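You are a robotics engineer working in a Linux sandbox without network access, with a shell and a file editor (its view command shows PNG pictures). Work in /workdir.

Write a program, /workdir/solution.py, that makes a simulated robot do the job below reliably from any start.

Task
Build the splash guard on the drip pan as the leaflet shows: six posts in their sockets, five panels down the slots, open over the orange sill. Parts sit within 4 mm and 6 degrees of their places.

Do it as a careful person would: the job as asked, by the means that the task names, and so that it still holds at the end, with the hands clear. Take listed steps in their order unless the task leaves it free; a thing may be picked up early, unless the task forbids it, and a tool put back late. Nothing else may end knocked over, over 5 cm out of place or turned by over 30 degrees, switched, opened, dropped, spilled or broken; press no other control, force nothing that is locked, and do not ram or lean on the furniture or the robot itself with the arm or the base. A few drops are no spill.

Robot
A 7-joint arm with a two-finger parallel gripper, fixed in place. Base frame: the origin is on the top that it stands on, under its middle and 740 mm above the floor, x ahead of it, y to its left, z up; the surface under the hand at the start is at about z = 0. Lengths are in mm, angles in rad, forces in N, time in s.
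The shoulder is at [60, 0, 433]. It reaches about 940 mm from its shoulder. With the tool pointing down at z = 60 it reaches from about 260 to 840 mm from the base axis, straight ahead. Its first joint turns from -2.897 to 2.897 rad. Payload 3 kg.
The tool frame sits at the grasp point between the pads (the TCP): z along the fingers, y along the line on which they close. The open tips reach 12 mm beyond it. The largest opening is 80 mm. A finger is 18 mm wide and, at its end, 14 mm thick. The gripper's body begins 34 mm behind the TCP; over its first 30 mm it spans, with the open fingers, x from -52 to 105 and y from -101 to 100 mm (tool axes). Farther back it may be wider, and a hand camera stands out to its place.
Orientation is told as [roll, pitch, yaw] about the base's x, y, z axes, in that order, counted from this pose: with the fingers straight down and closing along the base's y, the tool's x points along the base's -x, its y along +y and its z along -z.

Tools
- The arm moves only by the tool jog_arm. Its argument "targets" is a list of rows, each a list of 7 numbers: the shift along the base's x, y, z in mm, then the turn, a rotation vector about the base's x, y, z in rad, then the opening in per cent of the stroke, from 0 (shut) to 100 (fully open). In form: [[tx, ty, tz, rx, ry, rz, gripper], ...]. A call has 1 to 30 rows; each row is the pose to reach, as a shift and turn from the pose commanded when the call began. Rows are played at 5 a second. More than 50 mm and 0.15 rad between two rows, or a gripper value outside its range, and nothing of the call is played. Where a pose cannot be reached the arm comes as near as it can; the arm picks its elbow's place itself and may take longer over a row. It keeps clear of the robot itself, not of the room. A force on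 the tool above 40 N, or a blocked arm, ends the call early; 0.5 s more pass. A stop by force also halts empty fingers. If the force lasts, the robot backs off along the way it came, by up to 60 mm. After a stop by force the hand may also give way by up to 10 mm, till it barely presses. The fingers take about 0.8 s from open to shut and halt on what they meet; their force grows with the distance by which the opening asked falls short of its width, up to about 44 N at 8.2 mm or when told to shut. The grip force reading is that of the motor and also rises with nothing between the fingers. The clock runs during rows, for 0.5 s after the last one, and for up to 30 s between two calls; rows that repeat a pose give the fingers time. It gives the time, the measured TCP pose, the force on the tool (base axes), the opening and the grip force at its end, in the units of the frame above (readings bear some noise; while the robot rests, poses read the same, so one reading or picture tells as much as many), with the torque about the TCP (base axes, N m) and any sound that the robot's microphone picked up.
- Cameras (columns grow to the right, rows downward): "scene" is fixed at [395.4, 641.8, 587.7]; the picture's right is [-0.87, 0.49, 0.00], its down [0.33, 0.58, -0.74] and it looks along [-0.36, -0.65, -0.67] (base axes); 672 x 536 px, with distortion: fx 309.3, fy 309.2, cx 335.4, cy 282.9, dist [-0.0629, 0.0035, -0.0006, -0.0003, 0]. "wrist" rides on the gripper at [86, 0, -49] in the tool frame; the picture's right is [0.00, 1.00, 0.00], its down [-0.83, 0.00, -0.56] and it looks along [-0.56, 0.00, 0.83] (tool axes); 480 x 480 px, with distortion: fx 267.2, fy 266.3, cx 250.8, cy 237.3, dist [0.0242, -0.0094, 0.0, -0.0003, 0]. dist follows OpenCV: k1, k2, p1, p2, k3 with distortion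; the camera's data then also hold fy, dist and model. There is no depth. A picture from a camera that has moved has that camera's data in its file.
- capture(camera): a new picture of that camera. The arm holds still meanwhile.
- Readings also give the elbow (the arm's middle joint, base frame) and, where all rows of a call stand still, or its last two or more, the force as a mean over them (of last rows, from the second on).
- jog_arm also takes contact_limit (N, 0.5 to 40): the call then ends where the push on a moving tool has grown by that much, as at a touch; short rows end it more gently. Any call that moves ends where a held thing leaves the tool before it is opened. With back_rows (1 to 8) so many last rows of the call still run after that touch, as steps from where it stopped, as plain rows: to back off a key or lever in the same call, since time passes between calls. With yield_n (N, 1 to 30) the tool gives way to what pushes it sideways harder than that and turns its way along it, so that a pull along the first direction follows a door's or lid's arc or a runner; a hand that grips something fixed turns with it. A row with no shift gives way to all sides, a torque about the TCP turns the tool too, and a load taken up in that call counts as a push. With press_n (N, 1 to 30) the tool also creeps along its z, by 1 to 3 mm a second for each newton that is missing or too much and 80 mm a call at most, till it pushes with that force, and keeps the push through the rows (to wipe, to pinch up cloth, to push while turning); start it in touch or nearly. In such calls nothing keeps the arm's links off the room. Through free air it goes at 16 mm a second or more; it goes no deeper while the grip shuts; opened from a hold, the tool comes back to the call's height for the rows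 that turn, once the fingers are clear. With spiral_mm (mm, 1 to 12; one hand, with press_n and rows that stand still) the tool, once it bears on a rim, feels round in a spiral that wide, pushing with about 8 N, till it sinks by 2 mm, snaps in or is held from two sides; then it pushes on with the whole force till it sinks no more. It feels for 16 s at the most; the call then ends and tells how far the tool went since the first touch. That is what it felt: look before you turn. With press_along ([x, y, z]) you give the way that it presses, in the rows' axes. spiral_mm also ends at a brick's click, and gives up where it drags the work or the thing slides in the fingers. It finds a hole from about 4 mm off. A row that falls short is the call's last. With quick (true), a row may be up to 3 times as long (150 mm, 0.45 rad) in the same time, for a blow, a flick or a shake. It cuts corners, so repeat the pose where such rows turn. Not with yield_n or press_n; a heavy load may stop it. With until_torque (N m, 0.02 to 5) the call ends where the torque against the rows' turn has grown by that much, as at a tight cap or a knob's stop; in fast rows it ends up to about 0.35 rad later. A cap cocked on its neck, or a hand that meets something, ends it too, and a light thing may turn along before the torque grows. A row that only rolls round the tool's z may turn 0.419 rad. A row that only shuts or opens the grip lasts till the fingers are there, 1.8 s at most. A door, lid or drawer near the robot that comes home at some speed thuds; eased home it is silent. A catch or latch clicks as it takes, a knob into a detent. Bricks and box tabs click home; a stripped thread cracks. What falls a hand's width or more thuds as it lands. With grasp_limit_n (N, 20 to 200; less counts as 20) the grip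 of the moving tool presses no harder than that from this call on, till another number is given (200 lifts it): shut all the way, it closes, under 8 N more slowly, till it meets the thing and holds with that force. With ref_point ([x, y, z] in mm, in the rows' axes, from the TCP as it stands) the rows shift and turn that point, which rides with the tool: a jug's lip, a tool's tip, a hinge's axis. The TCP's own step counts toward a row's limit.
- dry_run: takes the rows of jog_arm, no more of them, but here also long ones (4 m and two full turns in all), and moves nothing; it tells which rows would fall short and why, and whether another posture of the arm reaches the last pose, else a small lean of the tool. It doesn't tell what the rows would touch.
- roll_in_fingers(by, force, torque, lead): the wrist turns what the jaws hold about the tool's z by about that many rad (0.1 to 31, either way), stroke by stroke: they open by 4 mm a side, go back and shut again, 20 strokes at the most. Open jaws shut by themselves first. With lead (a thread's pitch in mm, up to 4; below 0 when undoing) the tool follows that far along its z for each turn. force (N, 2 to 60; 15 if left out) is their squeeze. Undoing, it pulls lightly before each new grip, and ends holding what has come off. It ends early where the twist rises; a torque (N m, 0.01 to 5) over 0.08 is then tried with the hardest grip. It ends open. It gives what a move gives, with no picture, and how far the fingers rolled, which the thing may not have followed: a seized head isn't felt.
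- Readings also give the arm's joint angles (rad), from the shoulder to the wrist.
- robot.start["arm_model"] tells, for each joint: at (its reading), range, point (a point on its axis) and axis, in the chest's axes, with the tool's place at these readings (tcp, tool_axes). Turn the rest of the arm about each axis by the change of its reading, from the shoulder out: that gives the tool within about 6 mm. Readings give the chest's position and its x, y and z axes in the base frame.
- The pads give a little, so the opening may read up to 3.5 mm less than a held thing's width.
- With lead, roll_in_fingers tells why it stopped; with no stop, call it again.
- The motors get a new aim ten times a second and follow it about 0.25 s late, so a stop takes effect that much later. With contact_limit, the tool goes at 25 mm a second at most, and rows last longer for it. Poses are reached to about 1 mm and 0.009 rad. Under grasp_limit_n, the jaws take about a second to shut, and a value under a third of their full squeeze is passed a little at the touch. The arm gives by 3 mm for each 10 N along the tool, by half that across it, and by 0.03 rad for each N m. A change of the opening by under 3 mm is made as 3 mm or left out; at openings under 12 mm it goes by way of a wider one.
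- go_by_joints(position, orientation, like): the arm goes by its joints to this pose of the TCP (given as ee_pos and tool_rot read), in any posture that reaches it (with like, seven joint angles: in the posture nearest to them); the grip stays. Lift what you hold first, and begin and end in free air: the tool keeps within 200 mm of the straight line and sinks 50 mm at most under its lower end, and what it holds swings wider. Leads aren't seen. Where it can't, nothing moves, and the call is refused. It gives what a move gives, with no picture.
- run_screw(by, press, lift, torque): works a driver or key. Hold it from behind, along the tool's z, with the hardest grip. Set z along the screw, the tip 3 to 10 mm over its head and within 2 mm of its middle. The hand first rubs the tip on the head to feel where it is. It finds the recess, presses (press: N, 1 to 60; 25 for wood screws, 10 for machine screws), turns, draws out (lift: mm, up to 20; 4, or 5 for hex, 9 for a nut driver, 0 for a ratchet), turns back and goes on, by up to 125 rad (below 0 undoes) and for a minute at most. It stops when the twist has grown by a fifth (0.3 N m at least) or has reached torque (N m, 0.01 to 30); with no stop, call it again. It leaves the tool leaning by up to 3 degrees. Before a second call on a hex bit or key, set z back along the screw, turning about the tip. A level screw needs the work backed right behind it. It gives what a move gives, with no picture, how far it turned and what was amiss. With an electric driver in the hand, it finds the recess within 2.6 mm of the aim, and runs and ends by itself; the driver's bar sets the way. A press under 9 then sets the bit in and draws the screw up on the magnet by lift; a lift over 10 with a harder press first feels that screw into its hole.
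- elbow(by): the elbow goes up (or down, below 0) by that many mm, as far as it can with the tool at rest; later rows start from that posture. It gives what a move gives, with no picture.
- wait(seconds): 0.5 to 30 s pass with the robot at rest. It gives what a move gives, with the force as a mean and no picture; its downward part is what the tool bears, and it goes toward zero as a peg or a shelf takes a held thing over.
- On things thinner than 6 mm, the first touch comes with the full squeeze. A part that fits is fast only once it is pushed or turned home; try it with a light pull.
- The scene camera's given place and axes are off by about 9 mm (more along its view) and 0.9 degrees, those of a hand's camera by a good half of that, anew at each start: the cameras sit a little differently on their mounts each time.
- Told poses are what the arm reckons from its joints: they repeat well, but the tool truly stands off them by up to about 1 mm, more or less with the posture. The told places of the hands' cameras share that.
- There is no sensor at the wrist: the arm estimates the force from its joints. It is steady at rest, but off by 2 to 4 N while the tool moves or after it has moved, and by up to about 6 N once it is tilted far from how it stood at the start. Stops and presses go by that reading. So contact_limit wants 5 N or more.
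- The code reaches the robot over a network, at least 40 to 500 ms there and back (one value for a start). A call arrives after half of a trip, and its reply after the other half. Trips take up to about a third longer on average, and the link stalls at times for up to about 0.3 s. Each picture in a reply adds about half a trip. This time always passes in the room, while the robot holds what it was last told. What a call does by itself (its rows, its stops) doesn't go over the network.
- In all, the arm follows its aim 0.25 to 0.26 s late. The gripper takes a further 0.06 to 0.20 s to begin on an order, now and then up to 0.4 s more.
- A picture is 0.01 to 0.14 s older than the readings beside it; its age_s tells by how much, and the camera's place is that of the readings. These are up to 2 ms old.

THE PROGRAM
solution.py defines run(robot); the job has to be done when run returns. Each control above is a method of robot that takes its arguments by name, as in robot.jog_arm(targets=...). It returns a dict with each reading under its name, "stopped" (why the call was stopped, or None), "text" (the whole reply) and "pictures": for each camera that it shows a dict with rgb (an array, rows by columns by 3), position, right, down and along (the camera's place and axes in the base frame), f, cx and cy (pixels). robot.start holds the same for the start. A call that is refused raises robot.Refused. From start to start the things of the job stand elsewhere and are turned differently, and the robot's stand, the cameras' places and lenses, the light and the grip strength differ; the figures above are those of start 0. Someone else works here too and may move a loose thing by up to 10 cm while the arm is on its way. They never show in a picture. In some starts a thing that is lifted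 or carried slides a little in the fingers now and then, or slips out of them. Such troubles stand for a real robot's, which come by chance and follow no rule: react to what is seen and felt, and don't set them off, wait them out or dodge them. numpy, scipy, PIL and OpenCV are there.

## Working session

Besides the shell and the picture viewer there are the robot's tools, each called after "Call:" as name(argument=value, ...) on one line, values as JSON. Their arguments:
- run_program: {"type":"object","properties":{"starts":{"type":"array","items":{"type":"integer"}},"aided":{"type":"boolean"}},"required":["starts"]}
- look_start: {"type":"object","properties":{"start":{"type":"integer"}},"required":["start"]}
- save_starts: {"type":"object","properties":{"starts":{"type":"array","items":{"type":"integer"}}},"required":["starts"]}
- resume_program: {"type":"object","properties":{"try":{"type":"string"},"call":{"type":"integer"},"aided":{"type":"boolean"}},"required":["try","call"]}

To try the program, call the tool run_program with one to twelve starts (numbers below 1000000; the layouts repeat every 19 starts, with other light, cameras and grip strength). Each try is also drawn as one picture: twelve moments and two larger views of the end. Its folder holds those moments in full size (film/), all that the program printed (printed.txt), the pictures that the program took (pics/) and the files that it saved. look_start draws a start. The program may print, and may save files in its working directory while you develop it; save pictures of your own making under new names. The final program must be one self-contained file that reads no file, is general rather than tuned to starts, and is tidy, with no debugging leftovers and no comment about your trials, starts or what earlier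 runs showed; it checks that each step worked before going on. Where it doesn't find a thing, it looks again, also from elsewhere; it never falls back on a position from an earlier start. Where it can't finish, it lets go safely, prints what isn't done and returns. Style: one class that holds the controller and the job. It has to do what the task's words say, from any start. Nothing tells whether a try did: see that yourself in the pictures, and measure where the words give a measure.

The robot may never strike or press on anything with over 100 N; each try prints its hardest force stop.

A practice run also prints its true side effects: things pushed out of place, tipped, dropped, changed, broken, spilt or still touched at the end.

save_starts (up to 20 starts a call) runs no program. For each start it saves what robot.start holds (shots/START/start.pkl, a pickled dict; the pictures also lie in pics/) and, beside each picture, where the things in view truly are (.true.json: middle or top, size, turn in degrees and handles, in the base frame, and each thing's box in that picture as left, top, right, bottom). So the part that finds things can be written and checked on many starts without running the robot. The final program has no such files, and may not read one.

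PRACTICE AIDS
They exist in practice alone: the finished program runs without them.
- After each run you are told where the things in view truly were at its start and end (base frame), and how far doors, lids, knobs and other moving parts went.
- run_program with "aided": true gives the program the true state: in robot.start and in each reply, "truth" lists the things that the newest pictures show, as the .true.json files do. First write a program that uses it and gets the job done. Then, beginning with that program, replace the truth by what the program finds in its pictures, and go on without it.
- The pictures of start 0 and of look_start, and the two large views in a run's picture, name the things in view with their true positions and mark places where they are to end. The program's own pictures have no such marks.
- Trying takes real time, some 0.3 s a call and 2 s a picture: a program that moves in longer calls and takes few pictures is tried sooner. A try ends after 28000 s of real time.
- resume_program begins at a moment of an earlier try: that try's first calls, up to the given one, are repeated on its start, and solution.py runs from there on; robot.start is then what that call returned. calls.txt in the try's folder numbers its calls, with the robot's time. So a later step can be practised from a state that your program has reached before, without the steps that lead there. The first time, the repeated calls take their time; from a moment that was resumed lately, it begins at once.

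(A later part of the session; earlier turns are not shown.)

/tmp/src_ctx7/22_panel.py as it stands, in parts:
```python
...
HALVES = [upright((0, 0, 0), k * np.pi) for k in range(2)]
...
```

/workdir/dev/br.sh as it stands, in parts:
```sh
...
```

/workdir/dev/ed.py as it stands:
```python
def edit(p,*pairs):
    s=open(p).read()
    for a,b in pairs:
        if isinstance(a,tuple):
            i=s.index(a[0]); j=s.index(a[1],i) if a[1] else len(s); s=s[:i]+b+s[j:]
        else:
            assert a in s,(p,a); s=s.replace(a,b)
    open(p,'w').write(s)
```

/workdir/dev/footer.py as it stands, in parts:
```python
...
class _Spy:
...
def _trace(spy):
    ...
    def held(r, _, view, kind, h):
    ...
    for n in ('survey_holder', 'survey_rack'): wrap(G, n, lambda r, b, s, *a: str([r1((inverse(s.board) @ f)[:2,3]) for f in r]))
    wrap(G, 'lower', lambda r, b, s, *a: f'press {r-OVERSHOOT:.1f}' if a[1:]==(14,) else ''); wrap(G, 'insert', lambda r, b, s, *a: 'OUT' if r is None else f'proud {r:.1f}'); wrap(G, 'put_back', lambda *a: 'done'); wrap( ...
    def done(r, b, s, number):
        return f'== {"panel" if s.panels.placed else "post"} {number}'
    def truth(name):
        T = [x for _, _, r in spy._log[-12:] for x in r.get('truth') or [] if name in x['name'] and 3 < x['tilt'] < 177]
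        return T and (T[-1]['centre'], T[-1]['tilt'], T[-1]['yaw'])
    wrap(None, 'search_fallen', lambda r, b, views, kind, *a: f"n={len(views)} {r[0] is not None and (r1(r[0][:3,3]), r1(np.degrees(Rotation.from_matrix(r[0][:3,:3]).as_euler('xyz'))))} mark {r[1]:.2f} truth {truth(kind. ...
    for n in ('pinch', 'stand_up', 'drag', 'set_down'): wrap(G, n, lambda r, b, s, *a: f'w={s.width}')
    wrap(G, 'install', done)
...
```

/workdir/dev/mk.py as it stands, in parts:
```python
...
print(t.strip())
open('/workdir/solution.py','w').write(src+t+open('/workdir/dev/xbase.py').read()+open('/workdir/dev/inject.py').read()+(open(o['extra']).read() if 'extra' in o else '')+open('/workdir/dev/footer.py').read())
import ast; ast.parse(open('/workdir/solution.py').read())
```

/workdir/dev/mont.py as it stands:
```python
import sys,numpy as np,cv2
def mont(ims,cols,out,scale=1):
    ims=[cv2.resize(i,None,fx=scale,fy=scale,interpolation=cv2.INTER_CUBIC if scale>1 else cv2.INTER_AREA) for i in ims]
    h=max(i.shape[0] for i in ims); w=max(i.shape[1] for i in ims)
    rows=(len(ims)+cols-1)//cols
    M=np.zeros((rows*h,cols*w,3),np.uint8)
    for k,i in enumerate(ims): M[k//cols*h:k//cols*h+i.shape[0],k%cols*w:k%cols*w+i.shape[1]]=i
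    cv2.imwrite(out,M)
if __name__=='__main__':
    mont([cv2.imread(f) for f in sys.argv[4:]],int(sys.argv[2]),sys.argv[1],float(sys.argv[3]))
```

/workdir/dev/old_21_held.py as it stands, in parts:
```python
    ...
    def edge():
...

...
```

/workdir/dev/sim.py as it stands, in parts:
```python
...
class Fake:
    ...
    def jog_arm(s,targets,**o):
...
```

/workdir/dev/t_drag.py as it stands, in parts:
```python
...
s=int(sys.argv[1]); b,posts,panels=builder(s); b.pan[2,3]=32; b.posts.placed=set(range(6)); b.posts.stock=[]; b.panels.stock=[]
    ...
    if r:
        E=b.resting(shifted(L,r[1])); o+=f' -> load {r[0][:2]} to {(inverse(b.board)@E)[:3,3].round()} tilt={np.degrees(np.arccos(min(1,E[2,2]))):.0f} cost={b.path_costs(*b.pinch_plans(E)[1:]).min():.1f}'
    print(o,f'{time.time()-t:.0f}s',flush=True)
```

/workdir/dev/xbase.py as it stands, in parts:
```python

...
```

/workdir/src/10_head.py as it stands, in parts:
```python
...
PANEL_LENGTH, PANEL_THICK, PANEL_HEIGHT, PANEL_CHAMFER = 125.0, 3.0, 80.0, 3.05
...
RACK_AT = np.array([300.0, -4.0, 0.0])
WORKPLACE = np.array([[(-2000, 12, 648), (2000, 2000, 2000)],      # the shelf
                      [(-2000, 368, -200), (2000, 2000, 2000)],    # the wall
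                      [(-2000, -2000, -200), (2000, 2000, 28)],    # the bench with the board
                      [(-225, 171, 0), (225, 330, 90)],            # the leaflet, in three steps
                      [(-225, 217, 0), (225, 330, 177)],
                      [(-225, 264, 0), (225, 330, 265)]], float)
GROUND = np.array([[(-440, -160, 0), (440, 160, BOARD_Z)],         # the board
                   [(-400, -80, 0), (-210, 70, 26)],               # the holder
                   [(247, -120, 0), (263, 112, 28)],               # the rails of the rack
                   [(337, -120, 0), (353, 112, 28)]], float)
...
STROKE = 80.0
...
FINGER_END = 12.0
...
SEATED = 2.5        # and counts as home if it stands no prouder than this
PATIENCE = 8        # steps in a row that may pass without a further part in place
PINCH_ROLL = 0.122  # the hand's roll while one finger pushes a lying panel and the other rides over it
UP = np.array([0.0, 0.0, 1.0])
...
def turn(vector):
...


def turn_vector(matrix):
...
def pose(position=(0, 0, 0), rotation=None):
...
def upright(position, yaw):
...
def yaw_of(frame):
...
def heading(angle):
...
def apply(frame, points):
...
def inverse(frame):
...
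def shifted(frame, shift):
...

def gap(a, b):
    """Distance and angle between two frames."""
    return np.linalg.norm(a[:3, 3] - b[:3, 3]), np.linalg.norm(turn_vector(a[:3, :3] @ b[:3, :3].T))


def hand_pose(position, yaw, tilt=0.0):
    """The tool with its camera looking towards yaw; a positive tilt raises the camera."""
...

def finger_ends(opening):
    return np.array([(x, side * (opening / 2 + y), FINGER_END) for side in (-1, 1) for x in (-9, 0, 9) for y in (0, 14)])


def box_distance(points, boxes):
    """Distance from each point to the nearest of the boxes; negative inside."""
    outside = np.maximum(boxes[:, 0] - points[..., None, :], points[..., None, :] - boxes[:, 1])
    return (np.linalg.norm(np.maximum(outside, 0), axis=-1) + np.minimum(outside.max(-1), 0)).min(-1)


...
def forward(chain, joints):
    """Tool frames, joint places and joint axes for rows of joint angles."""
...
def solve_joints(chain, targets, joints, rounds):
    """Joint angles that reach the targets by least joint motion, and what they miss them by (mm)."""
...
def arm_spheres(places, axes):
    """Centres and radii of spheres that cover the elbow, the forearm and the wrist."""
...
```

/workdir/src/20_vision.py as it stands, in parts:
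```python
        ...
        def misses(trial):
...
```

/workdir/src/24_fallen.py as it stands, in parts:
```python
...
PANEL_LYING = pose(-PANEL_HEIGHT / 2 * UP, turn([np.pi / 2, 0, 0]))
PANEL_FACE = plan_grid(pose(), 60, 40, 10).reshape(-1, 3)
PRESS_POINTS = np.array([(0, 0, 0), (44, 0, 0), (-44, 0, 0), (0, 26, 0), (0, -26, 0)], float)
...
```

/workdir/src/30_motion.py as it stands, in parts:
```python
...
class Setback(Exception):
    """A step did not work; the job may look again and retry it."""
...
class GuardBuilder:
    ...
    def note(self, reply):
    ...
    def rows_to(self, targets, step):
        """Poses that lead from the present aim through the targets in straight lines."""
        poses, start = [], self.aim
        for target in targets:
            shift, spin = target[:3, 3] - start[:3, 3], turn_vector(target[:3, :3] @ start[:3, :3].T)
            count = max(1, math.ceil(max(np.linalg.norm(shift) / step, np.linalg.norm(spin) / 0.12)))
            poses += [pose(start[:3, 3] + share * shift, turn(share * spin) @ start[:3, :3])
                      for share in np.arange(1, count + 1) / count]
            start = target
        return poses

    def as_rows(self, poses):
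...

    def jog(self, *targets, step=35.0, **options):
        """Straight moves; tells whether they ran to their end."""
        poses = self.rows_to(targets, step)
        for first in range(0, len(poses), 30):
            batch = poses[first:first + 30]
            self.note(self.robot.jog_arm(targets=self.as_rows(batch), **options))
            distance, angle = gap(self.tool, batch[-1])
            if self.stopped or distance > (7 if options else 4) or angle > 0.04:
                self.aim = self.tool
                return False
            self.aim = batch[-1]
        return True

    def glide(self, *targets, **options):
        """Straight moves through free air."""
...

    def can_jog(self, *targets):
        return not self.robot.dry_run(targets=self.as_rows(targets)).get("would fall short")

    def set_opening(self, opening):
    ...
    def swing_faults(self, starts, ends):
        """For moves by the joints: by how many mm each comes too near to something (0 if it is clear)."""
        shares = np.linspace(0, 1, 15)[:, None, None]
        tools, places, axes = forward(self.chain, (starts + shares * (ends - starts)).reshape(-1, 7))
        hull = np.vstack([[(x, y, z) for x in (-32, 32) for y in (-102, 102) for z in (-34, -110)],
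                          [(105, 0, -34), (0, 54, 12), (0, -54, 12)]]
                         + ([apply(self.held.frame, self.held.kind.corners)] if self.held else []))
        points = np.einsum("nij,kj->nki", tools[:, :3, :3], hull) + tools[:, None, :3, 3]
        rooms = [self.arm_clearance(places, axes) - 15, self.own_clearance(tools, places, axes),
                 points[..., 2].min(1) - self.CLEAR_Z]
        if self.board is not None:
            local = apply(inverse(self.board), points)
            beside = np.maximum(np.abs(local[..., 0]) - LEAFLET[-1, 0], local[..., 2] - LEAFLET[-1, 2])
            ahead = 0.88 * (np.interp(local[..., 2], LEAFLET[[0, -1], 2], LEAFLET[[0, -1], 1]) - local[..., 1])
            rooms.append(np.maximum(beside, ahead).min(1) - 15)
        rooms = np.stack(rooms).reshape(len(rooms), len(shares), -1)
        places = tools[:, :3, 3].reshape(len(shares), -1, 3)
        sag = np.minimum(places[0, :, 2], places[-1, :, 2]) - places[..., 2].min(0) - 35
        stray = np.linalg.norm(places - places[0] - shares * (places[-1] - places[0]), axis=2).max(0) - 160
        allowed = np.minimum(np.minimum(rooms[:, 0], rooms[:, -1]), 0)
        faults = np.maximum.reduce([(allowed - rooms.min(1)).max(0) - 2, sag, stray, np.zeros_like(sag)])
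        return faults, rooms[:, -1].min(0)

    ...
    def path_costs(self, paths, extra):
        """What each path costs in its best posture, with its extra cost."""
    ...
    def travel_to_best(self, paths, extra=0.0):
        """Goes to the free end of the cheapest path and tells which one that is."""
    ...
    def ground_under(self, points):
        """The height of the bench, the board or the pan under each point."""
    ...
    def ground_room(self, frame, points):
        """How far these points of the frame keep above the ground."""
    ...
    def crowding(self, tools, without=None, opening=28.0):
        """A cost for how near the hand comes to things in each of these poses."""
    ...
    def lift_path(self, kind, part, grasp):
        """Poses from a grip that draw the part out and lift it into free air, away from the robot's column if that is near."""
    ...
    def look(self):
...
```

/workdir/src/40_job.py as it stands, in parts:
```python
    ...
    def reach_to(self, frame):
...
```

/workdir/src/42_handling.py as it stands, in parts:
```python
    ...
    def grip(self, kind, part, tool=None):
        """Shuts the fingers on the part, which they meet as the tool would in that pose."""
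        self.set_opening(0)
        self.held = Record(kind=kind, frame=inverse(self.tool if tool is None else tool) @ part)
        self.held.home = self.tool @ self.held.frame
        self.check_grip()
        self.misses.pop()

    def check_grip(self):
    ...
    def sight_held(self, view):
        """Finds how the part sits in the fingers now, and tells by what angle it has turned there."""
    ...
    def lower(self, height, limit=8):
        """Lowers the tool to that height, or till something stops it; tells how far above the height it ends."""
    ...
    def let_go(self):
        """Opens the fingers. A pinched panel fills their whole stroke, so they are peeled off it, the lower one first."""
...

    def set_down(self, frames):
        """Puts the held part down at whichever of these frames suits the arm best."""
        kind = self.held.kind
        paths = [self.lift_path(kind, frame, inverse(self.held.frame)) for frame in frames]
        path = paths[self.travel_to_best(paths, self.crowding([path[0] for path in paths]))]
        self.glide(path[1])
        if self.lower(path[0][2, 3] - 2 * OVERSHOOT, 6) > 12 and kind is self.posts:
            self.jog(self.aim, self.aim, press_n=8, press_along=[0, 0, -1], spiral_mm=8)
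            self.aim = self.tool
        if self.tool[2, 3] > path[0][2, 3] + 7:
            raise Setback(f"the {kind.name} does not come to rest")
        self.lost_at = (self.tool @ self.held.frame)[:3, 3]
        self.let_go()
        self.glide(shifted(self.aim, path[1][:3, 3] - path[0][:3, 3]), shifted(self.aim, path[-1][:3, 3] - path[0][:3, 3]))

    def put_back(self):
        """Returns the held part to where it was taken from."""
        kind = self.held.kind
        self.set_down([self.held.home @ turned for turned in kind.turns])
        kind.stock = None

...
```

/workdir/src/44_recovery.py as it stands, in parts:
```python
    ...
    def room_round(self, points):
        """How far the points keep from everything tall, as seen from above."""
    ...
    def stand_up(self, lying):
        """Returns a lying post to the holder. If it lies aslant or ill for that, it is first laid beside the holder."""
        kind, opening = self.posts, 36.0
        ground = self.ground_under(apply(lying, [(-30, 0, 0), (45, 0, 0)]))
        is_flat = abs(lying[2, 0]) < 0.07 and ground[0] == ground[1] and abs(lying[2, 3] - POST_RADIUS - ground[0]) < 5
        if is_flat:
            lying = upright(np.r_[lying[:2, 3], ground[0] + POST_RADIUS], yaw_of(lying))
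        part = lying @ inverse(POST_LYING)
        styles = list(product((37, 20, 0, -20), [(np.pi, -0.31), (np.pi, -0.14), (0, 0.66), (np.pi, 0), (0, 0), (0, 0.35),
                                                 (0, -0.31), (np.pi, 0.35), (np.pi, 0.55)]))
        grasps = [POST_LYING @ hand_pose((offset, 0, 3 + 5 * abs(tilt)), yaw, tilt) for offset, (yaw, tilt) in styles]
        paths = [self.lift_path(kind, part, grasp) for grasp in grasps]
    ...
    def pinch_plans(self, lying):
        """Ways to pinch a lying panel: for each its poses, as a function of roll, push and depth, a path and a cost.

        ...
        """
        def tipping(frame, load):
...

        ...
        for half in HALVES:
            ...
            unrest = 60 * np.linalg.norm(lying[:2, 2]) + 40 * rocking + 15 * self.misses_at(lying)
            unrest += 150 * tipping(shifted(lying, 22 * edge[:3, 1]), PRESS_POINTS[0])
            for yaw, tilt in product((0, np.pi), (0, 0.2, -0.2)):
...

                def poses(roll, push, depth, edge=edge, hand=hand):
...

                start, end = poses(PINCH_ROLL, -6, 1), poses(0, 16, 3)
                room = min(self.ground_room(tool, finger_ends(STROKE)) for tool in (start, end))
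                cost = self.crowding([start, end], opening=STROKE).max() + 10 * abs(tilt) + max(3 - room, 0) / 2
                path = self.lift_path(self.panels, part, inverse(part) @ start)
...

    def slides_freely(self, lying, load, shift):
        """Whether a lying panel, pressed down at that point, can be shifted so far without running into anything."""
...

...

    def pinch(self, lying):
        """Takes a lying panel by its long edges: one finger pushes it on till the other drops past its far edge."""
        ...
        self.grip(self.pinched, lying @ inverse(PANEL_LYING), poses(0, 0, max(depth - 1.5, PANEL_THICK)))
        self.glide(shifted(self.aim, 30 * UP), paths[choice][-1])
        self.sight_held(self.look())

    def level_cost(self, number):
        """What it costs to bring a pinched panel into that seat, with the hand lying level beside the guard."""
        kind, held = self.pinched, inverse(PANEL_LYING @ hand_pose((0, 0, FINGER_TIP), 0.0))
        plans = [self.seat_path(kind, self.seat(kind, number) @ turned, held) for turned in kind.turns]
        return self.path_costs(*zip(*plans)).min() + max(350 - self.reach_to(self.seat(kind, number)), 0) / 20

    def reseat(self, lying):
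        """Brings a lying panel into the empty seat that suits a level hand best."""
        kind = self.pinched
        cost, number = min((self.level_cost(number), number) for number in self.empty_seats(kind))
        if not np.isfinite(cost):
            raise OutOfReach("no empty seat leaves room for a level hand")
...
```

```bash
cd /workdir; cat > /tmp/e.py <<'E'
exec(open('/workdir/dev/ed.py').read())
edit('/workdir/src/10_head.py',("PATIENCE = 8  ","PATIENCE = 12 "),
("def gap(a, b):",'''def between(a, b, share):
    """The frame that share of the way from a to b."""
    spin = turn_vector(b[:3, :3] @ a[:3, :3].T)
    return pose(a[:3, 3] + share * (b[:3, 3] - a[:3, 3]), turn(share * spin) @ a[:3, :3])


def gap(a, b):'''))
edit('/workdir/src/30_motion.py',
(("            shift, spin = target[:3, 3] - start","            start = target"),'''            distance, angle = gap(start, target)
            count = max(1, math.ceil(max(distance / step, angle / 0.12)))
            poses += [between(start, target, share) for share in np.arange(1, count + 1) / count]
'''),
("    def jog(self, *targets",'''    def mind_elbow(self, poses):
        """Swings the elbow aside first if the way through these poses would bring it too near to the shelf."""
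        joints, rooms, heights = self.joints + np.outer(np.linspace(-0.4, 0.4, 9), (1, 0, -1, 0, 0, 0, 0)), [], []
        for frame in [self.tool] + poses[::-2][::-1]:
            joints = solve_joints(self.chain, frame[None], joints, 3)[0]
            _, places, axes = forward(self.chain, joints)
            centres, radii = arm_spheres(places, axes)
            rooms.append((box_distance(apply(inverse(self.board), centres), WORKPLACE[:2]) - radii).min(1))
            heights.append(places[:, 3, 2] - places[4, 3, 2])
        room, lifts = np.min(rooms, 0), heights[0]
        best = (np.minimum(room, 22) - np.abs(np.arange(9) - 4)).argmax()
        if room[4] < 8 and best != 4 and (np.diff(lifts) * lifts[5] > 0).all():
            self.note(self.robot.elbow(by=float(lifts[best])))
        elif room[4] < min(rooms[0][4] - 1, 0):
            raise Setback("the elbow would touch the shelf")

    def jog(self, *targets'''),
("""            self.note(self.robot.jog_arm(targets=self.as_rows(batch), **options))""","""            if self.board is not None:
                self.mind_elbow(batch)
            self.note(self.robot.jog_arm(targets=self.as_rows(batch), **options))"""))
edit('/workdir/src/42_handling.py',
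(("    def set_down","        kind = self.held.kind\n        paths = [self.lift_path(kind, frame"),'''    def rest_at(self, frames):
        """Lowers the held part to whichever of these frames suits the arm best; returns the shifts that lead up again."""
'''),
(("        self.lost_at = (self.tool @ self.held.frame)","    def put_back"),'''        self.lost_at = (self.tool @ self.held.frame)[:3, 3]
        return [(frame - path[0])[:3, 3] for frame in (path[1], path[-1])]

    def set_down(self, frames):
        shifts = self.rest_at(frames)
        self.let_go()
        self.glide(*(shifted(self.aim, shift) for shift in shifts))

'''))
edit('/workdir/src/44_recovery.py',
("""        is_flat = abs(lying[2, 0]) < 0.07 and""","""        is_flat = abs(lying[2, 0]) < 0.25 and"""),
("""            unrest += 150 * tipping(shifted(lying, 22 * edge[:3, 1]), PRESS_POINTS[0])""",
"""            unrest += 100 * max(tipping(shifted(lying, push * edge[:3, 1]), half[:3, 1] * reach) for push, reach in ((8, 38), (22, 0)))"""),
("+ max(3 - room, 0) / 2","+ 1.5 * max(7 - room, 0)"),
(("    def slides_freely","    def pinch("),'''    def slides_freely(self, lying, load, end):
        """Whether a lying panel, pressed down at that point, gets to the end without running into anything."""
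        distance, angle = gap(*(upright(frame[:3, 3], yaw_of(frame)) for frame in (lying, end)))
        room = min(self.room_round(apply(lying, PANEL_FACE)) - 2, 6)
        frames = [between(lying, end, share) for share in np.linspace(0, 1, 2 + int((distance + 70 * angle) / 8))]
        for here, there in zip(frames, frames[1:]):
            resting = self.resting(here, load)
            before = apply(resting, 1.06 * PANEL_FACE)
            after = apply(there @ inverse(here), before)
            is_blocked = (self.ground_under(after) > np.maximum(before[:, 2] + 4, self.ground_under(before))).any()
            if is_blocked or self.room_round(apply(there, PANEL_FACE)) < room or (angle > 0.1 and resting[2, 2] < 0.999):
                return False
        return True

    def drag_plans(self, lying, load, end):
        """Paths on which the fingertips slide a lying panel along, their costs, and the opening: wide if it is to turn."""
        spin = np.angle(np.exp(1j * (yaw_of(end) - yaw_of(lying))))
        opening, yaws = (60.0, (3, 9)) if abs(spin) > 0.1 else (0.0, range(12))
        first, last = (apply(self.resting(frame, load), load) + UP * (FINGER_END + 2) for frame in (lying, end))
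        part, paths, costs = lying @ inverse(PANEL_LYING), [], []
        for tilt, yaw in product((0.0, 0.35, 0.7), yaw_of(lying) + np.array(yaws) * np.pi / 6):
            start, stop = hand_pose(first, yaw, tilt), hand_pose(last, yaw + spin, tilt)
            trail = [between(stop, start, share) for share in (0.0, 0.33, 0.67)]
            paths.append(trail + self.lift_path(self.panels, part, inverse(part) @ start))
            costs.append(self.crowding(trail + [start], opening=opening).max() + 6 * tilt)
        return paths, costs, opening

    def rack_rests(self):
        """Frames in which a panel lies squarely across both rails, with room for the fingers between them."""
        return [self.board @ pose(RACK_AT + (0, y, GROUND[-1, 1, 2] + PANEL_THICK / 2)) @ half
                for y in (-40, -10, 20, 50) for half in HALVES]

    def better_place(self, lying):
        """Where to press on a lying panel and where to slide it so that it is easier to pinch; None if it lies best as it is."""
        best, least = None, self.path_costs(*self.pinch_plans(lying)[1:]).min()
        if least < 10:
            return None
        loads = [load for load in PRESS_POINTS if self.path_costs(*self.drag_plans(lying, load, lying)[:2]).min() < 60]
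        shifts = (10 + 190 * self.random.random((400, 1)) ** 2) * heading(self.random.uniform(0, 2 * np.pi, 400))
        spins = self.random.uniform(-1.6, 1.6, 400) * (self.random.random(400) < 0.6) * (lying[2, 2] > 0.999)
        ends = [self.resting(upright(lying[:3, 3] + shift, yaw_of(lying) + spin)) for shift, spin in zip(shifts, spins)]
        ends += [rest for rest in self.rack_rests() if rest[:3, 0] @ lying[:3, 0] > 0]
        plans = [self.pinch_plans(end)[1:] for end in ends]
        efforts = [5 + np.dot(gap(lying, end), (1 / 30, 1)) for end in ends]
        guesses = np.add(efforts, [3 + costs.min() + max(340 - self.reach_to(end), 0) / 5 for (_, costs), end in zip(plans, ends)])
        for k in np.argsort(guesses):
            free = [load for load in loads if guesses[k] < least and self.slides_freely(lying, load, ends[k])]
            cost = efforts[k] + self.path_costs(*plans[k]).min() if free else np.inf
            for load in free:
                if cost < least and self.path_costs(*self.drag_plans(lying, load, ends[k])[:2]).min() < 60:
                    best, least = (load, ends[k]), cost
        return best

    def drag(self, lying, load, end):
        """Slides a lying panel along under the fingertips."""
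        paths, costs, opening = self.drag_plans(lying, load, end)
        stop, _, _, start, above, *_, top = paths[self.travel_to_best(paths, costs)]
        self.opening = opening
        self.glide(above)
        self.lower(start[2, 3] - 12, 6)
        self.jog(self.aim, self.aim, shifted(stop, UP * (self.aim - stop)[2, 3]), step=4, press_n=9, press_along=[0, 0, -1])
        self.aim, self.lost_at = self.tool, end[:3, 3]
        self.glide(shifted(self.aim, 30 * UP), shifted(self.aim, (top - start)[:3, 3]))

'''),
("""        self.glide(shifted(self.aim, 30 * UP), paths[choice][-1])
        self.sight_held(self.look())
""","""        self.glide(shifted(self.aim, 30 * UP), paths[choice][-1])
        if depth < 9:
            self.deepen()
        self.sight_held(self.look())

    def deepen(self):
        \"\"\"Rests a panel that is pinched by the very fingertips on the rails, and slides the fingers farther past it.\"\"\"
        shifts = self.rest_at([rest @ inverse(PANEL_LYING) for rest in self.rack_rests()])
        part = self.tool @ self.held.frame
        self.set_opening(STROKE)
        self.jog(shifted(self.aim, -9 * UP), step=1, contact_limit=25)
        self.grip(self.pinched, part)
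        self.glide(*(shifted(self.aim, shift) for shift in shifts))
"""))
edit('/workdir/src/42_handling.py',("""        self.check_grip()
        self.misses.pop()""","""        self.check_grip()
        self.misses = [place for place in self.misses if np.linalg.norm(place - part[:3, 3]) > 55]"""))
edit('/workdir/dev/t_drag.py',("E=b.resting(shifted(L,r[1])); o+=f' -> load {r[0][:2]} to {(inverse(b.board)@E)[:3,3].round()}","E=r[1]; o+=f' -> load {r[0][:2]} to {(inverse(b.board)@E)[:3,3].round()} yaw {np.degrees(yaw_of(inverse(b.board)@E)):.0f}"))
edit('/workdir/dev/footer.py',("'drag', 'set_down')","'drag', 'set_down', 'deepen')"),("                if odd:","                if name == 'elbow': print('ELBOW', s._n, kw)\n                if odd:"))
E
python3 /tmp/e.py; grep -n "misses" src/*.py
C="[(211,53,26),(170,115,31),(300,135,0),(370,20,5),(278,50,-52),(290,-90,10),(300,-135,0),(300,20,80),(330,230,40)]"; python3 dev/t_drag.py 0 "$C" > /tmp/a & python3 dev/t_drag.py 11 "$C" >/tmp/b; wait; cat /tmp/a /tmp/b
```

```text
src/20_vision.py:146:        def misses(trial):
src/20_vision.py:151:            miss = misses(trial)[found] / 0.5
src/20_vision.py:156:    return nudged(frame, change * spread), found & (np.abs(misses(change)) < 0.9)
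src/20_vision.py:258:    def centre_misses(trial):
src/20_vision.py:269:    def edge_misses(trial):
src/20_vision.py:270:        misses = [((project(view, edge[:, 0]) - pixels) * normals).sum(1)[found] + shift
src/20_vision.py:272:        return np.concatenate(misses + [0.3 * trial])
src/20_vision.py:275:    change = least_squares(centre_misses, np.zeros(len(spread)), loss="soft_l1").x
src/20_vision.py:279:        result = least_squares(edge_misses, change, loss=loss, f_scale=0.4)
src/30_motion.py:32:        self.misses = []
src/42_handling.py:3:    def misses_at(self, frame):
src/42_handling.py:5:        return sum(np.linalg.norm(place - frame[:3, 3]) < 20 for place in self.misses)
src/42_handling.py:13:        self.misses = [place for place in self.misses if np.linalg.norm(place - part[:3, 3]) > 55]
src/42_handling.py:21:        self.misses.append(part[:3, 3])
src/42_handling.py:29:        if seen is None and self.misses_at(part) > 1:
src/44_recovery.py:60:        self.misses.append(lying[:3, 3])
src/44_recovery.py:94:            unrest = 60 * np.linalg.norm(lying[:2, 2]) + 40 * rocking + 15 * self.misses_at(lying)
src/44_recovery.py:179:        self.misses.append(lying[:3, 3])
src/48_work.py:39:        part = min(kind.stock, key=self.misses_at, default=None)
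src/48_work.py:40:        if part is not None and self.misses_at(part) % 3 < 2:
src/48_work.py:43:            self.misses.append(part[:3, 3])
0 (211,53,26) z=22 tilt=10 here=43.0 -> load [ 0. 26.] to [294.  40.  30.] yaw 26 tilt=0 cost=14.5 28s
0 (170,115,31) z=10 tilt=0 here=inf 22s
0 (300,135,0) z=18 tilt=22 here=inf -> load [0. 0.] to [315.  89.  30.] yaw 0 tilt=0 cost=3.9 32s
0 (370,20,5) z=24 tilt=14 here=18.1 -> load [44.  0.] to [323.  22.  30.] yaw 5 tilt=0 cost=4.7 39s
0 (278,50,-52) z=30 tilt=0 here=54.9 -> load [0. 0.] to [286.  44.  30.] yaw -51 tilt=0 cost=5.2 38s
0 (290,-90,10) z=30 tilt=0 here=inf -> load [0. 0.] to [305.  17.  30.] yaw 10 tilt=0 cost=4.6 33s
0 (300,-135,0) z=20 tilt=25 here=inf -> load [0. 0.] to [291.   7.  30.] yaw 0 tilt=0 cost=4.7 35s
0 (300,20,80) z=30 tilt=0 here=45.8 -> load [0. 0.] to [300.  16.  30.] yaw 0 tilt=0 cost=4.6 37s
0 (330,230,40) z=2 tilt=0 here=15.3 23s
11 (211,53,26) z=22 tilt=10 here=42.8 -> load [0. 0.] to [266.  50.  30.] yaw 26 tilt=0 cost=14.6 25s
11 (170,115,31) z=10 tilt=0 here=inf 21s
11 (300,135,0) z=18 tilt=22 here=inf -> load [0. 0.] to [308.  86.  30.] yaw -0 tilt=0 cost=3.0 29s
11 (370,20,5) z=24 tilt=14 here=19.7 -> load [44.  0.] to [318.  85.  30.] yaw 5 tilt=0 cost=2.7 33s
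11 (278,50,-52) z=30 tilt=0 here=55.2 -> load [0. 0.] to [306.  67.  30.] yaw -28 tilt=0 cost=3.1 33s
11 (290,-90,10) z=30 tilt=0 here=inf -> load [0. 0.] to [300.  46.  30.] yaw -0 tilt=0 cost=3.6 32s
11 (300,-135,0) z=20 tilt=25 here=inf -> load [0. 0.] to [292.  45.  30.] yaw -0 tilt=0 cost=4.0 31s
11 (300,20,80) z=30 tilt=0 here=44.3 -> load [0. 0.] to [300.  46.  30.] yaw -0 tilt=0 cost=3.6 35s
11 (330,230,40) z=2 tilt=0 here=15.0 26s
```

```bash
cd /workdir; cat > /tmp/e.py <<'E'
exec(open('/workdir/dev/ed.py').read())
edit('/workdir/src/10_head.py',(("def finger_ends","def box_distance"),'''def finger_ends(opening, margin=0.0):
    return np.array([(x, side * (opening / 2 + y), FINGER_END) for side in (-1, 1)
                     for x in (-9 - margin, 0, 9 + margin) for y in (-margin, 7, 14 + margin)])


'''))
edit('/workdir/src/44_recovery.py',
("room = min(self.ground_room(tool, finger_ends(STROKE)) for tool in (start, end))","room, spare = (min(self.ground_room(tool, finger_ends(STROKE, margin)) for tool in (start, end)) for margin in (0, 5))"),
("1.5 * max(7 - room, 0)","1.5 * np.clip(7 - spare, 0, 10)"))
E
python3 /tmp/e.py; python3 dev/mk.py 40 49 243
```

```text
DROPS=[]
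STOP=99
RESUME=((529.0, 83.0, -135.0),(529.0, 84.0, -135.0),[-4.5289, 2.3717, -3.6439, -0.0091, 0.0022, 0.0019],[3, 2, 1, 4, 5, 0],[2, 1, 3, 0])
```

Call:
resume_program(try="040_start49", call=243, aided=true)

```text
start 49: the program ran to its end; ended at 673 s after 108 calls; force stops 0; side effects: none; picture: runs/042_start49/film.png
truly, at the start (base frame, mm): hexagonal drip pan middle [529.0, 83.0, 27.0], turned -135.0 degrees; slotted corner post middle [755.0, 380.0, 60.0], turned -135.0 degrees; slotted corner post middle [709.0, 334.0, 60.0], turned -110.0 degrees; slotted corner post middle [663.0, 288.0, 60.0], turned -85.0 degrees; slotted corner post middle [819.0, 317.0, 60.0], turned -60.0 degrees; slotted corner post middle [773.0, 271.0, 60.0], turned -35.0 degrees; slotted corner post middle [727.0, 225.0, 60.0], turned -10.0 degrees; guard panel middle [246.0, -58.0, 48.0], turned -135.0 degrees; guard panel middle [280.0, -92.0, 48.0], turned -135.0 degrees; guard panel middle [314.0, -126.0, 48.0], turned -135.0 degrees; guard panel middle [348.0, -160.0, 48.0], turned -135.0 degrees; guard panel middle [382.0, -194.0, 48.0], turned -135.0 degrees; splash guard leaflet middle [718.0, -106.0, 133.0], turned -135.0 degrees; splash guard kit board middle [529.0, 83.0, 14.0], turned -135.0 degrees
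truly, at the end (base frame, mm): hexagonal drip pan middle [530.0, 85.0, 27.0], turned -135.0 degrees; slotted corner post middle [494.0, 216.0, 66.0], turned -135.0 degrees; slotted corner post middle [435.0, -10.0, 66.0], turned -135.0 degrees; slotted corner post middle [660.0, 51.0, 66.0], turned -135.0 degrees; slotted corner post middle [399.0, 120.0, 66.0], turned 165.0 degrees; slotted corner post middle [625.0, 181.0, 66.0], turned -75.0 degrees; slotted corner post middle [565.0, -45.0, 66.0], turned -75.0 degrees; guard panel middle [417.0, 55.0, 72.0], turned -75.0 degrees; guard panel middle [643.0, 116.0, 72.0], turned -75.0 degrees; guard panel middle [561.0, 198.0, 72.0], turned -15.0 degrees; guard panel middle [500.0, -28.0, 72.0], turned 165.0 degrees; guard panel middle [612.0, 3.0, 72.0], turned -135.0 degrees; splash guard kit board middle [529.0, 83.0, 14.0], turned -135.0 degrees; splash guard leaflet middle [718.0, -106.0, 133.0], turned -135.0 degrees
```

```bash
cd /workdir; sh dev/br.sh 042_start49 | cut -c1-150 | head -40; python3 dev/mk.py 39 38 246
```

```text
=== 042_start49
survey_rack@5 0; search_fallen@11 n=3 ([403.8, -87.5, 23.6], [6.5, -8.3, -177.8]) mark 0.98 truth ([404.0, -88.0, 22.0], 83, -178.0)
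search_fallen@17 n=3 ([404.2, -87.9, 22.9], [5.8, -7.9, -178.5]) mark 0.98 truth ([404.0, -88.0, 22.0], 83, -178.0)
ELBOW 29 {'by': -26.329669128401065}
drag@30 w=0.0
survey_rack@35 0; search_fallen@41 n=3 ([390.2, -170.3, 25.6], [12.4, -6.2, -21.2]) mark 0.99 truth ([389.0, -172.0, 25.0], 104, 158.0)
search_fallen@47 n=3 ([389.3, -171.0, 25.0], [-14.4, 7.5, 158.8]) mark 0.99 truth ([389.0, -172.0, 25.0], 104, 158.0)
drag@54 w=59.9
survey_rack@56 0; search_fallen@64 n=3 ([349.5, -163.2, 31.5], [-1.5, 0.4, -138.7]) mark 1.00 truth ([349.0, -163.0, 30.0], 90, -138.0)
search_fallen@76 n=3 ([349.5, -163.8, 32.7], [-0.1, 0.0, 41.0]) mark 1.00 truth ([349.0, -163.0, 30.0], 90, -138.0)
pinch@88 w=78.8
insert@95 proud 49.4
lower@104 press 2.3
106a The splash guard is built.
DROPS=[]
STOP=99
RESUME=((433.0, -315.0, 180.0),(408.0, -233.0, -12.0),[5.2553, 1.2705, -1.6386, 0.0059, -0.0007, 0.0007],[0, 5, 1, 4, 2, 3],[0, 4, 3, 1])
```

Call:
resume_program(try="039_start38", call=246, aided=true)

```text
start 38: the program ran to its end; ended at 590 s after 87 calls; force stops 0; side effects: none; picture: runs/043_start38/film.png
truly, at the start (base frame, mm): hexagonal drip pan middle [407.0, -234.0, 27.0], turned -12.0 degrees; slotted corner post middle [803.0, -265.0, 60.0], turned 180.0 degrees; slotted corner post middle [738.0, -265.0, 60.0], turned -155.0 degrees; slotted corner post middle [673.0, -265.0, 60.0], turned -130.0 degrees; slotted corner post middle [803.0, -355.0, 60.0], turned -105.0 degrees; slotted corner post middle [738.0, -355.0, 60.0], turned -80.0 degrees; slotted corner post middle [673.0, -355.0, 60.0], turned -55.0 degrees; guard panel middle [133.0, -215.0, 48.0], turned 180.0 degrees; guard panel middle [133.0, -263.0, 48.0], turned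 180.0 degrees; guard panel middle [133.0, -311.0, 48.0], turned 180.0 degrees; guard panel middle [133.0, -359.0, 48.0], turned 180.0 degrees; guard panel middle [133.0, -407.0, 48.0], turned 180.0 degrees; splash guard kit board middle [433.0, -315.0, 14.0], turned 180.0 degrees
truly, at the end (base frame, mm): hexagonal drip pan middle [409.0, -232.0, 27.0], turned -12.0 degrees; slotted corner post middle [499.0, -131.0, 66.0], turned 168.0 degrees; slotted corner post middle [541.0, -260.0, 66.0], turned -132.0 degrees; slotted corner post middle [451.0, -360.0, 66.0], turned 168.0 degrees; slotted corner post middle [367.0, -103.0, 66.0], turned 108.0 degrees; slotted corner post middle [277.0, -204.0, 66.0], turned 168.0 degrees; slotted corner post middle [318.0, -332.0, 66.0], turned -132.0 degrees; guard panel middle [520.0, -197.0, 72.0], turned -72.0 degrees; guard panel middle [321.0, -154.0, 72.0], turned -131.0 degrees; guard panel middle [434.0, -117.0, 72.0], turned 168.0 degrees; guard panel middle [297.0, -268.0, 72.0], turned 108.0 degrees; guard panel middle [497.0, -310.0, 72.0], turned -132.0 degrees; splash guard kit board middle [433.0, -315.0, 14.0], turned -180.0 degrees; splash guard leaflet middle [433.0, -583.0, 133.0], turned 180.0 degrees
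```

```bash
cd /workdir; sh dev/br.sh 043_start38 | cut -c1-150 | head -40
```

```text
=== 043_start38
survey_rack@7 0; search_fallen@13 n=3 ([223.0, -367.1, 24.9], [-4.8, -9.9, -154.9]) mark 1.00 truth ([222.0, -368.0, 23.0], 94, -154.0)
search_fallen@19 n=3 ([222.5, -367.2, 24.6], [4.3, 9.5, 25.4]) mark 1.00 truth ([222.0, -368.0, 23.0], 94, -154.0)
Setback: the hand falls short of its aim.
survey_rack@41 0; search_fallen@47 n=3 ([163.9, -382.1, 31.3], [1.4, -0.1, -155.2]) mark 1.00 truth ([164.0, -383.0, 30.0], 90, -155.0)
search_fallen@53 n=3 ([164.1, -382.0, 31.2], [0.9, 0.0, -155.0]) mark 1.00 truth ([164.0, -383.0, 30.0], 90, -155.0)
fit_held@66 top [-0.6, 0.3, -5.5] low [-0.1, 0.3, -2.6] share 0.69 tilt 2 x -0
pinch@66 w=78.9
insert@74 proud 41.5
lower@83 press 2.3
85a The splash guard is built.
```

```bash
cd /workdir
awk "/#2[4-9] /,/#36 /" runs/043_start38/printed.txt | head -16 | cut -c1-200; python3 - <<'E'
exec(open('/workdir/dev/ld.py').read())
L=load(43,38)
for n in range(28,35):
    if L[n][0]=='jog_arm' and 'short' in L[n][2]['text']: print(n,L[n][2]['text'][-400:])
E
```

```text
  #24 go_ t=463.7 p=[348.8, -171.9, 290.1] F=[1.4, 0.5, -1.1] w=29.9 q=[-2.63, 0.7, 1.91, 2.73, -0.5, 1.0, -2.4] dq=0.07 
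  #25 go_ t=466.4 p=[299.0, -199.9, 363.1] F=[1.6, -0.1, -0.1] w=29.9 q=[-2.7, 1.36, 2.09, 2.79, -1.04, 1.54, -2.48] dq=0.03 
  #26 go_ t=467.8 p=[297.6, -248.9, 252.7] F=[1.9, 0.5, 0.6] w=29.9 q=[-2.72, 1.17, 1.69, 2.79, -1.33, 1.21, -2.81] dq=0.01 
  #27 go_ t=470.1 p=[233.9, -390.2, 160.4] F=[0.5, 0.0, -0.3] w=29.9 q=[-2.63, 1.08, 1.29, 2.49, -1.47, 1.02, -1.73] dq=0.04 
  #28 dry_run every row is in reach
  #29 jog t=471.9 p=[234.2, -390.2, 64.4] F=[1.0, -0.6, 0.5] w=0.0 q=[-2.48, 1.2, 1.03, 2.38, -1.7, 0.94, -1.65] 
  #30 jog t=474.4 p=[233.8, -391.0, 36.7] F=[0.9, 1.9, 1.0] w=0.0 q=[-2.44, 1.25, 0.97, 2.33, -1.75, 0.92, -1.64] stopped in row 10: the force on the tool changed by as much 
  #31 jog t=475.6 p=[233.8, -390.9, 36.7] F=[0.8, 2.2, 1.2] w=0.0 q=[-2.43, 1.25, 0.97, 2.33, -1.75, 0.92, -1.64] stopped in row 3: the force on the tool changed by as much a
  #32 jog t=479.9 p=[175.2, -405.8, 43.1] F=[2.7, 2.2, 8.8] w=0.0 q=[-2.54, 1.16, 0.94, 2.36, -1.7, 0.84, -1.77] 
  #33 jog t=481.7 p=[173.4, -405.7, 166.1] F=[2.3, -0.3, 1.3] w=0.0 q=[-2.77, 0.96, 1.27, 2.52, -1.39, 0.92, -1.9] 
Setback: the hand falls short of its aim.
  #34 jog t=482.8 p=[173.4, -406.1, 216.1] F=[1.2, 0.0, -2.0] w=0.0 q=[-2.86, 0.82, 1.42, 2.56, -1.18, 0.89, -2.0] 
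  #35 go_ t=485.0 p=[213.4, -341.3, 191.5] F=[-0.1, -1.4, 0.5] w=0.0 q=[-2.71, 0.44, 1.29, 2.76, -0.39, 0.38, -2.44] dq=0.02 
  #36 go_ t=487.9 p=[448.4, -253.2, 323.1] F=[0.0, -0.7, -0.4] w=0.0 q=[-1.51, -0.15, 0.94, 2.48, 0.18, 0.76, -3.33] dq=0.09 
```

```bash
cd /workdir; cat > /tmp/e.py <<'E'
exec(open('/workdir/dev/ed.py').read())
edit('/workdir/src/30_motion.py',("    def can_jog(",'''    def bear_down(self, *targets, **options):
        """Moves while pressing on what lies below; the arm's aim ends as much deeper as it gives."""
        self.jog(self.aim, self.aim, *targets, step=4, press_n=9, press_along=[0, 0, -1], **options)
        self.aim = shifted(self.tool, -2.5 * UP)

    def can_jog('''))
edit('/workdir/src/42_handling.py',("""            self.jog(self.aim, self.aim, press_n=8, press_along=[0, 0, -1], spiral_mm=8)
            self.aim = self.tool
""","""            self.bear_down(spiral_mm=8)
"""))
edit('/workdir/src/44_recovery.py',("""        self.jog(self.aim, self.aim, shifted(stop, UP * (self.aim - stop)[2, 3]), step=4, press_n=9, press_along=[0, 0, -1])
        self.aim, self.lost_at = self.tool, end[:3, 3]
""","""        self.bear_down(shifted(stop, UP * (self.aim - stop)[2, 3]))
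        self.lost_at = end[:3, 3]
"""))
E
python3 /tmp/e.py; awk "/#281 /,/#298 /" runs/040_start38/printed.txt | grep -v go_ | cut -c1-230 | sed 's/q=\[[^]]*\]//';  awk "/#325 /,/#336 /" runs/040_start38/printed.txt | grep -v go_ | cut -c1-230 | sed 's/q=\[[^]]*\]//'; python3 dev/mk.py 35 59 231 "drops=[('panel',4,100,30,290)]"
```

```text
  #281 jog t=515.7 p=[720.3, -196.2, 23.7] F=[0.2, 0.2, 1.6] w=23.0  
  #282 jog t=517.6 p=[720.3, -196.1, 139.8] F=[1.2, -0.4, -1.1] w=23.0  
  #285 dry_run every row is in reach
  #286 jog t=526.1 p=[739.0, -261.5, 126.5] F=[0.0, -1.3, 0.9] w=23.0  
  #287 jog t=528.0 p=[740.1, -261.4, 113.9] F=[-0.1, -2.5, 0.5] w=23.0  stopped in row 6: the force on the tool changed by as much a
  #288 jog t=529.1 p=[739.6, -261.2, 113.9] F=[0.0, -2.7, 0.6] w=23.0  stopped in row 2: the force on the tool changed by as much a
  #289 jog t=546.3 p=[739.3, -255.4, 111.6] F=[-2.3, -1.1, 9.0] w=22.5  
Setback: the post does not come to rest.
  #290 jog t=547.7 p=[739.2, -254.2, 211.6] F=[-0.3, -2.2, 0.5] w=22.5  
  #293 dry_run every row is in reach
  #294 jog t=555.0 p=[720.1, -196.1, 53.2] F=[0.3, -0.5, -0.8] w=22.5  
  #295 jog t=557.6 p=[720.3, -196.3, 23.7] F=[1.4, -0.1, 1.5] w=22.5  stopped in row 9: the force on the tool changed by as much a
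  #296 jog t=558.9 p=[720.4, -196.4, 23.7] F=[0.8, -0.4, 1.0] w=22.5  stopped in row 2: the force on the tool changed by as much a
  #297 jog t=560.4 p=[720.4, -196.4, 23.6] F=[0.9, -0.5, 0.5] w=39.6  
  #298 jog t=562.2 p=[720.1, -195.9, 139.6] F=[-0.5, 0.7, 0.1] w=39.6  
  #325 jog t=619.2 p=[665.7, -192.8, 26.4] F=[3.0, -0.6, 1.2] w=35.6  
  #326 jog t=620.4 p=[665.6, -192.8, 26.3] F=[2.9, -0.6, 1.1] w=23.0  
  #327 jog t=622.3 p=[664.9, -193.4, 142.7] F=[1.2, 0.6, 0.6] w=23.0  
  #331 dry_run every row is in reach
  #332 jog t=631.6 p=[667.4, -355.6, 109.7] F=[1.7, -0.5, 1.6] w=23.0  
  #333 jog t=634.2 p=[668.2, -355.3, 80.5] F=[1.8, 0.4, 4.0] w=23.0  stopped in row 9: the force on the tool changed by as much a
  #334 jog t=635.4 p=[667.5, -355.5, 80.6] F=[2.3, -0.3, 3.7] w=23.0  stopped in row 2: the force on the tool changed by as much a
  #335 jog t=636.6 p=[667.5, -355.4, 80.5] F=[2.5, -0.3, 2.9] w=39.8  
  #336 jog t=638.5 p=[668.0, -355.2, 207.4] F=[0.8, -1.4, 2.7] w=39.8  
DROPS=[('panel',4,100,30,290)]
STOP=99
RESUME=((387.0, -58.0, -135.0),(362.0, -56.0, -58.0),[2.6477, 3.7782, 4.1632, -0.0025, -0.0034, 0.0067],[1, 2, 0, 3, 5, 4],[1, 0, 4, 2])
```

Call:
resume_program(try="035_start59", call=231, aided=true)

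```text
start 59: the program ran to its end; ended at 412 s after 31 calls; force stops 0; side effects: guard panel0 is still touched; picture: runs/044_start59/film.png
truly, at the start (base frame, mm): hexagonal drip pan middle [361.0, -56.0, 27.0], turned -59.0 degrees; slotted corner post middle [614.0, 239.0, 60.0], turned -135.0 degrees; slotted corner post middle [568.0, 193.0, 60.0], turned -110.0 degrees; slotted corner post middle [522.0, 147.0, 60.0], turned -85.0 degrees; slotted corner post middle [677.0, 175.0, 60.0], turned -60.0 degrees; slotted corner post middle [631.0, 129.0, 60.0], turned -35.0 degrees; slotted corner post middle [585.0, 83.0, 60.0], turned -10.0 degrees; guard panel middle [105.0, -199.0, 48.0], turned -135.0 degrees; guard panel middle [139.0, -233.0, 48.0], turned -135.0 degrees; guard panel middle [172.0, -267.0, 48.0], turned -135.0 degrees; guard panel middle [206.0, -301.0, 48.0], turned -135.0 degrees; guard panel middle [240.0, -335.0, 48.0], turned -135.0 degrees; rumpled yellow t-shirt middle [735.0, 372.0, 36.0], its own corners (two of the hem, then the upper outer ends) [[792.0, 428.0, 2.0], [748.0, 369.0, 2.0], [637.0, 404.0, 1.0], [833.0, 352.0, 1.0]], the middle of its top edge [668.0, 323.0, 5.0], 19% lying open
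truly, at the end (base frame, mm): hexagonal drip pan middle [362.0, -56.0, 27.0], turned -58.0 degrees; slotted corner post middle [227.0, -60.0, 66.0], turned 62.0 degrees; slotted corner post middle [298.0, -174.0, 66.0], turned 2.0 degrees; slotted corner post middle [433.0, -171.0, 66.0], turned -178.0 degrees; slotted corner post middle [291.0, 59.0, 66.0], turned -118.0 degrees; slotted corner post middle [426.0, 63.0, 66.0], turned -59.0 degrees; slotted corner post middle [497.0, -52.0, 66.0], turned -118.0 degrees; guard panel middle [196.0, -381.0, 169.0], turned -135.0 degrees; guard panel middle [461.0, 6.0, 72.0], turned -58.0 degrees; guard panel middle [259.0, -1.0, 72.0], turned 62.0 degrees; guard panel middle [364.0, -173.0, 72.0], turned 1.0 degrees; guard panel middle [465.0, -112.0, 72.0], turned -118.0 degrees; splash guard leaflet middle [577.0, -247.0, 133.0], turned -135.0 degrees
```

```bash
cd /workdir; sh dev/br.sh 044_start59 | cut -c1-150 | head -30
```

```text
=== 044_start59
survey_rack@8 1; ODD 19 ['the forearm leant on something, up to 27 N']
Setback: the elbow would touch the shelf.
Setback: the elbow would touch the shelf.
Setback: the elbow would touch the shelf.
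Setback: the elbow would touch the shelf.
Setback: the elbow would touch the shelf.
Setback: the elbow would touch the shelf.
Setback: the elbow would touch the shelf.
Setback: the elbow would touch the shelf.
Setback: the elbow would touch the shelf.
Setback: the elbow would touch the shelf.
Setback: the elbow would touch the shelf.
Setback: the elbow would touch the shelf.
The hand could not be freed: the elbow would touch the shelf.
Not done: not in place: panel 4.
```

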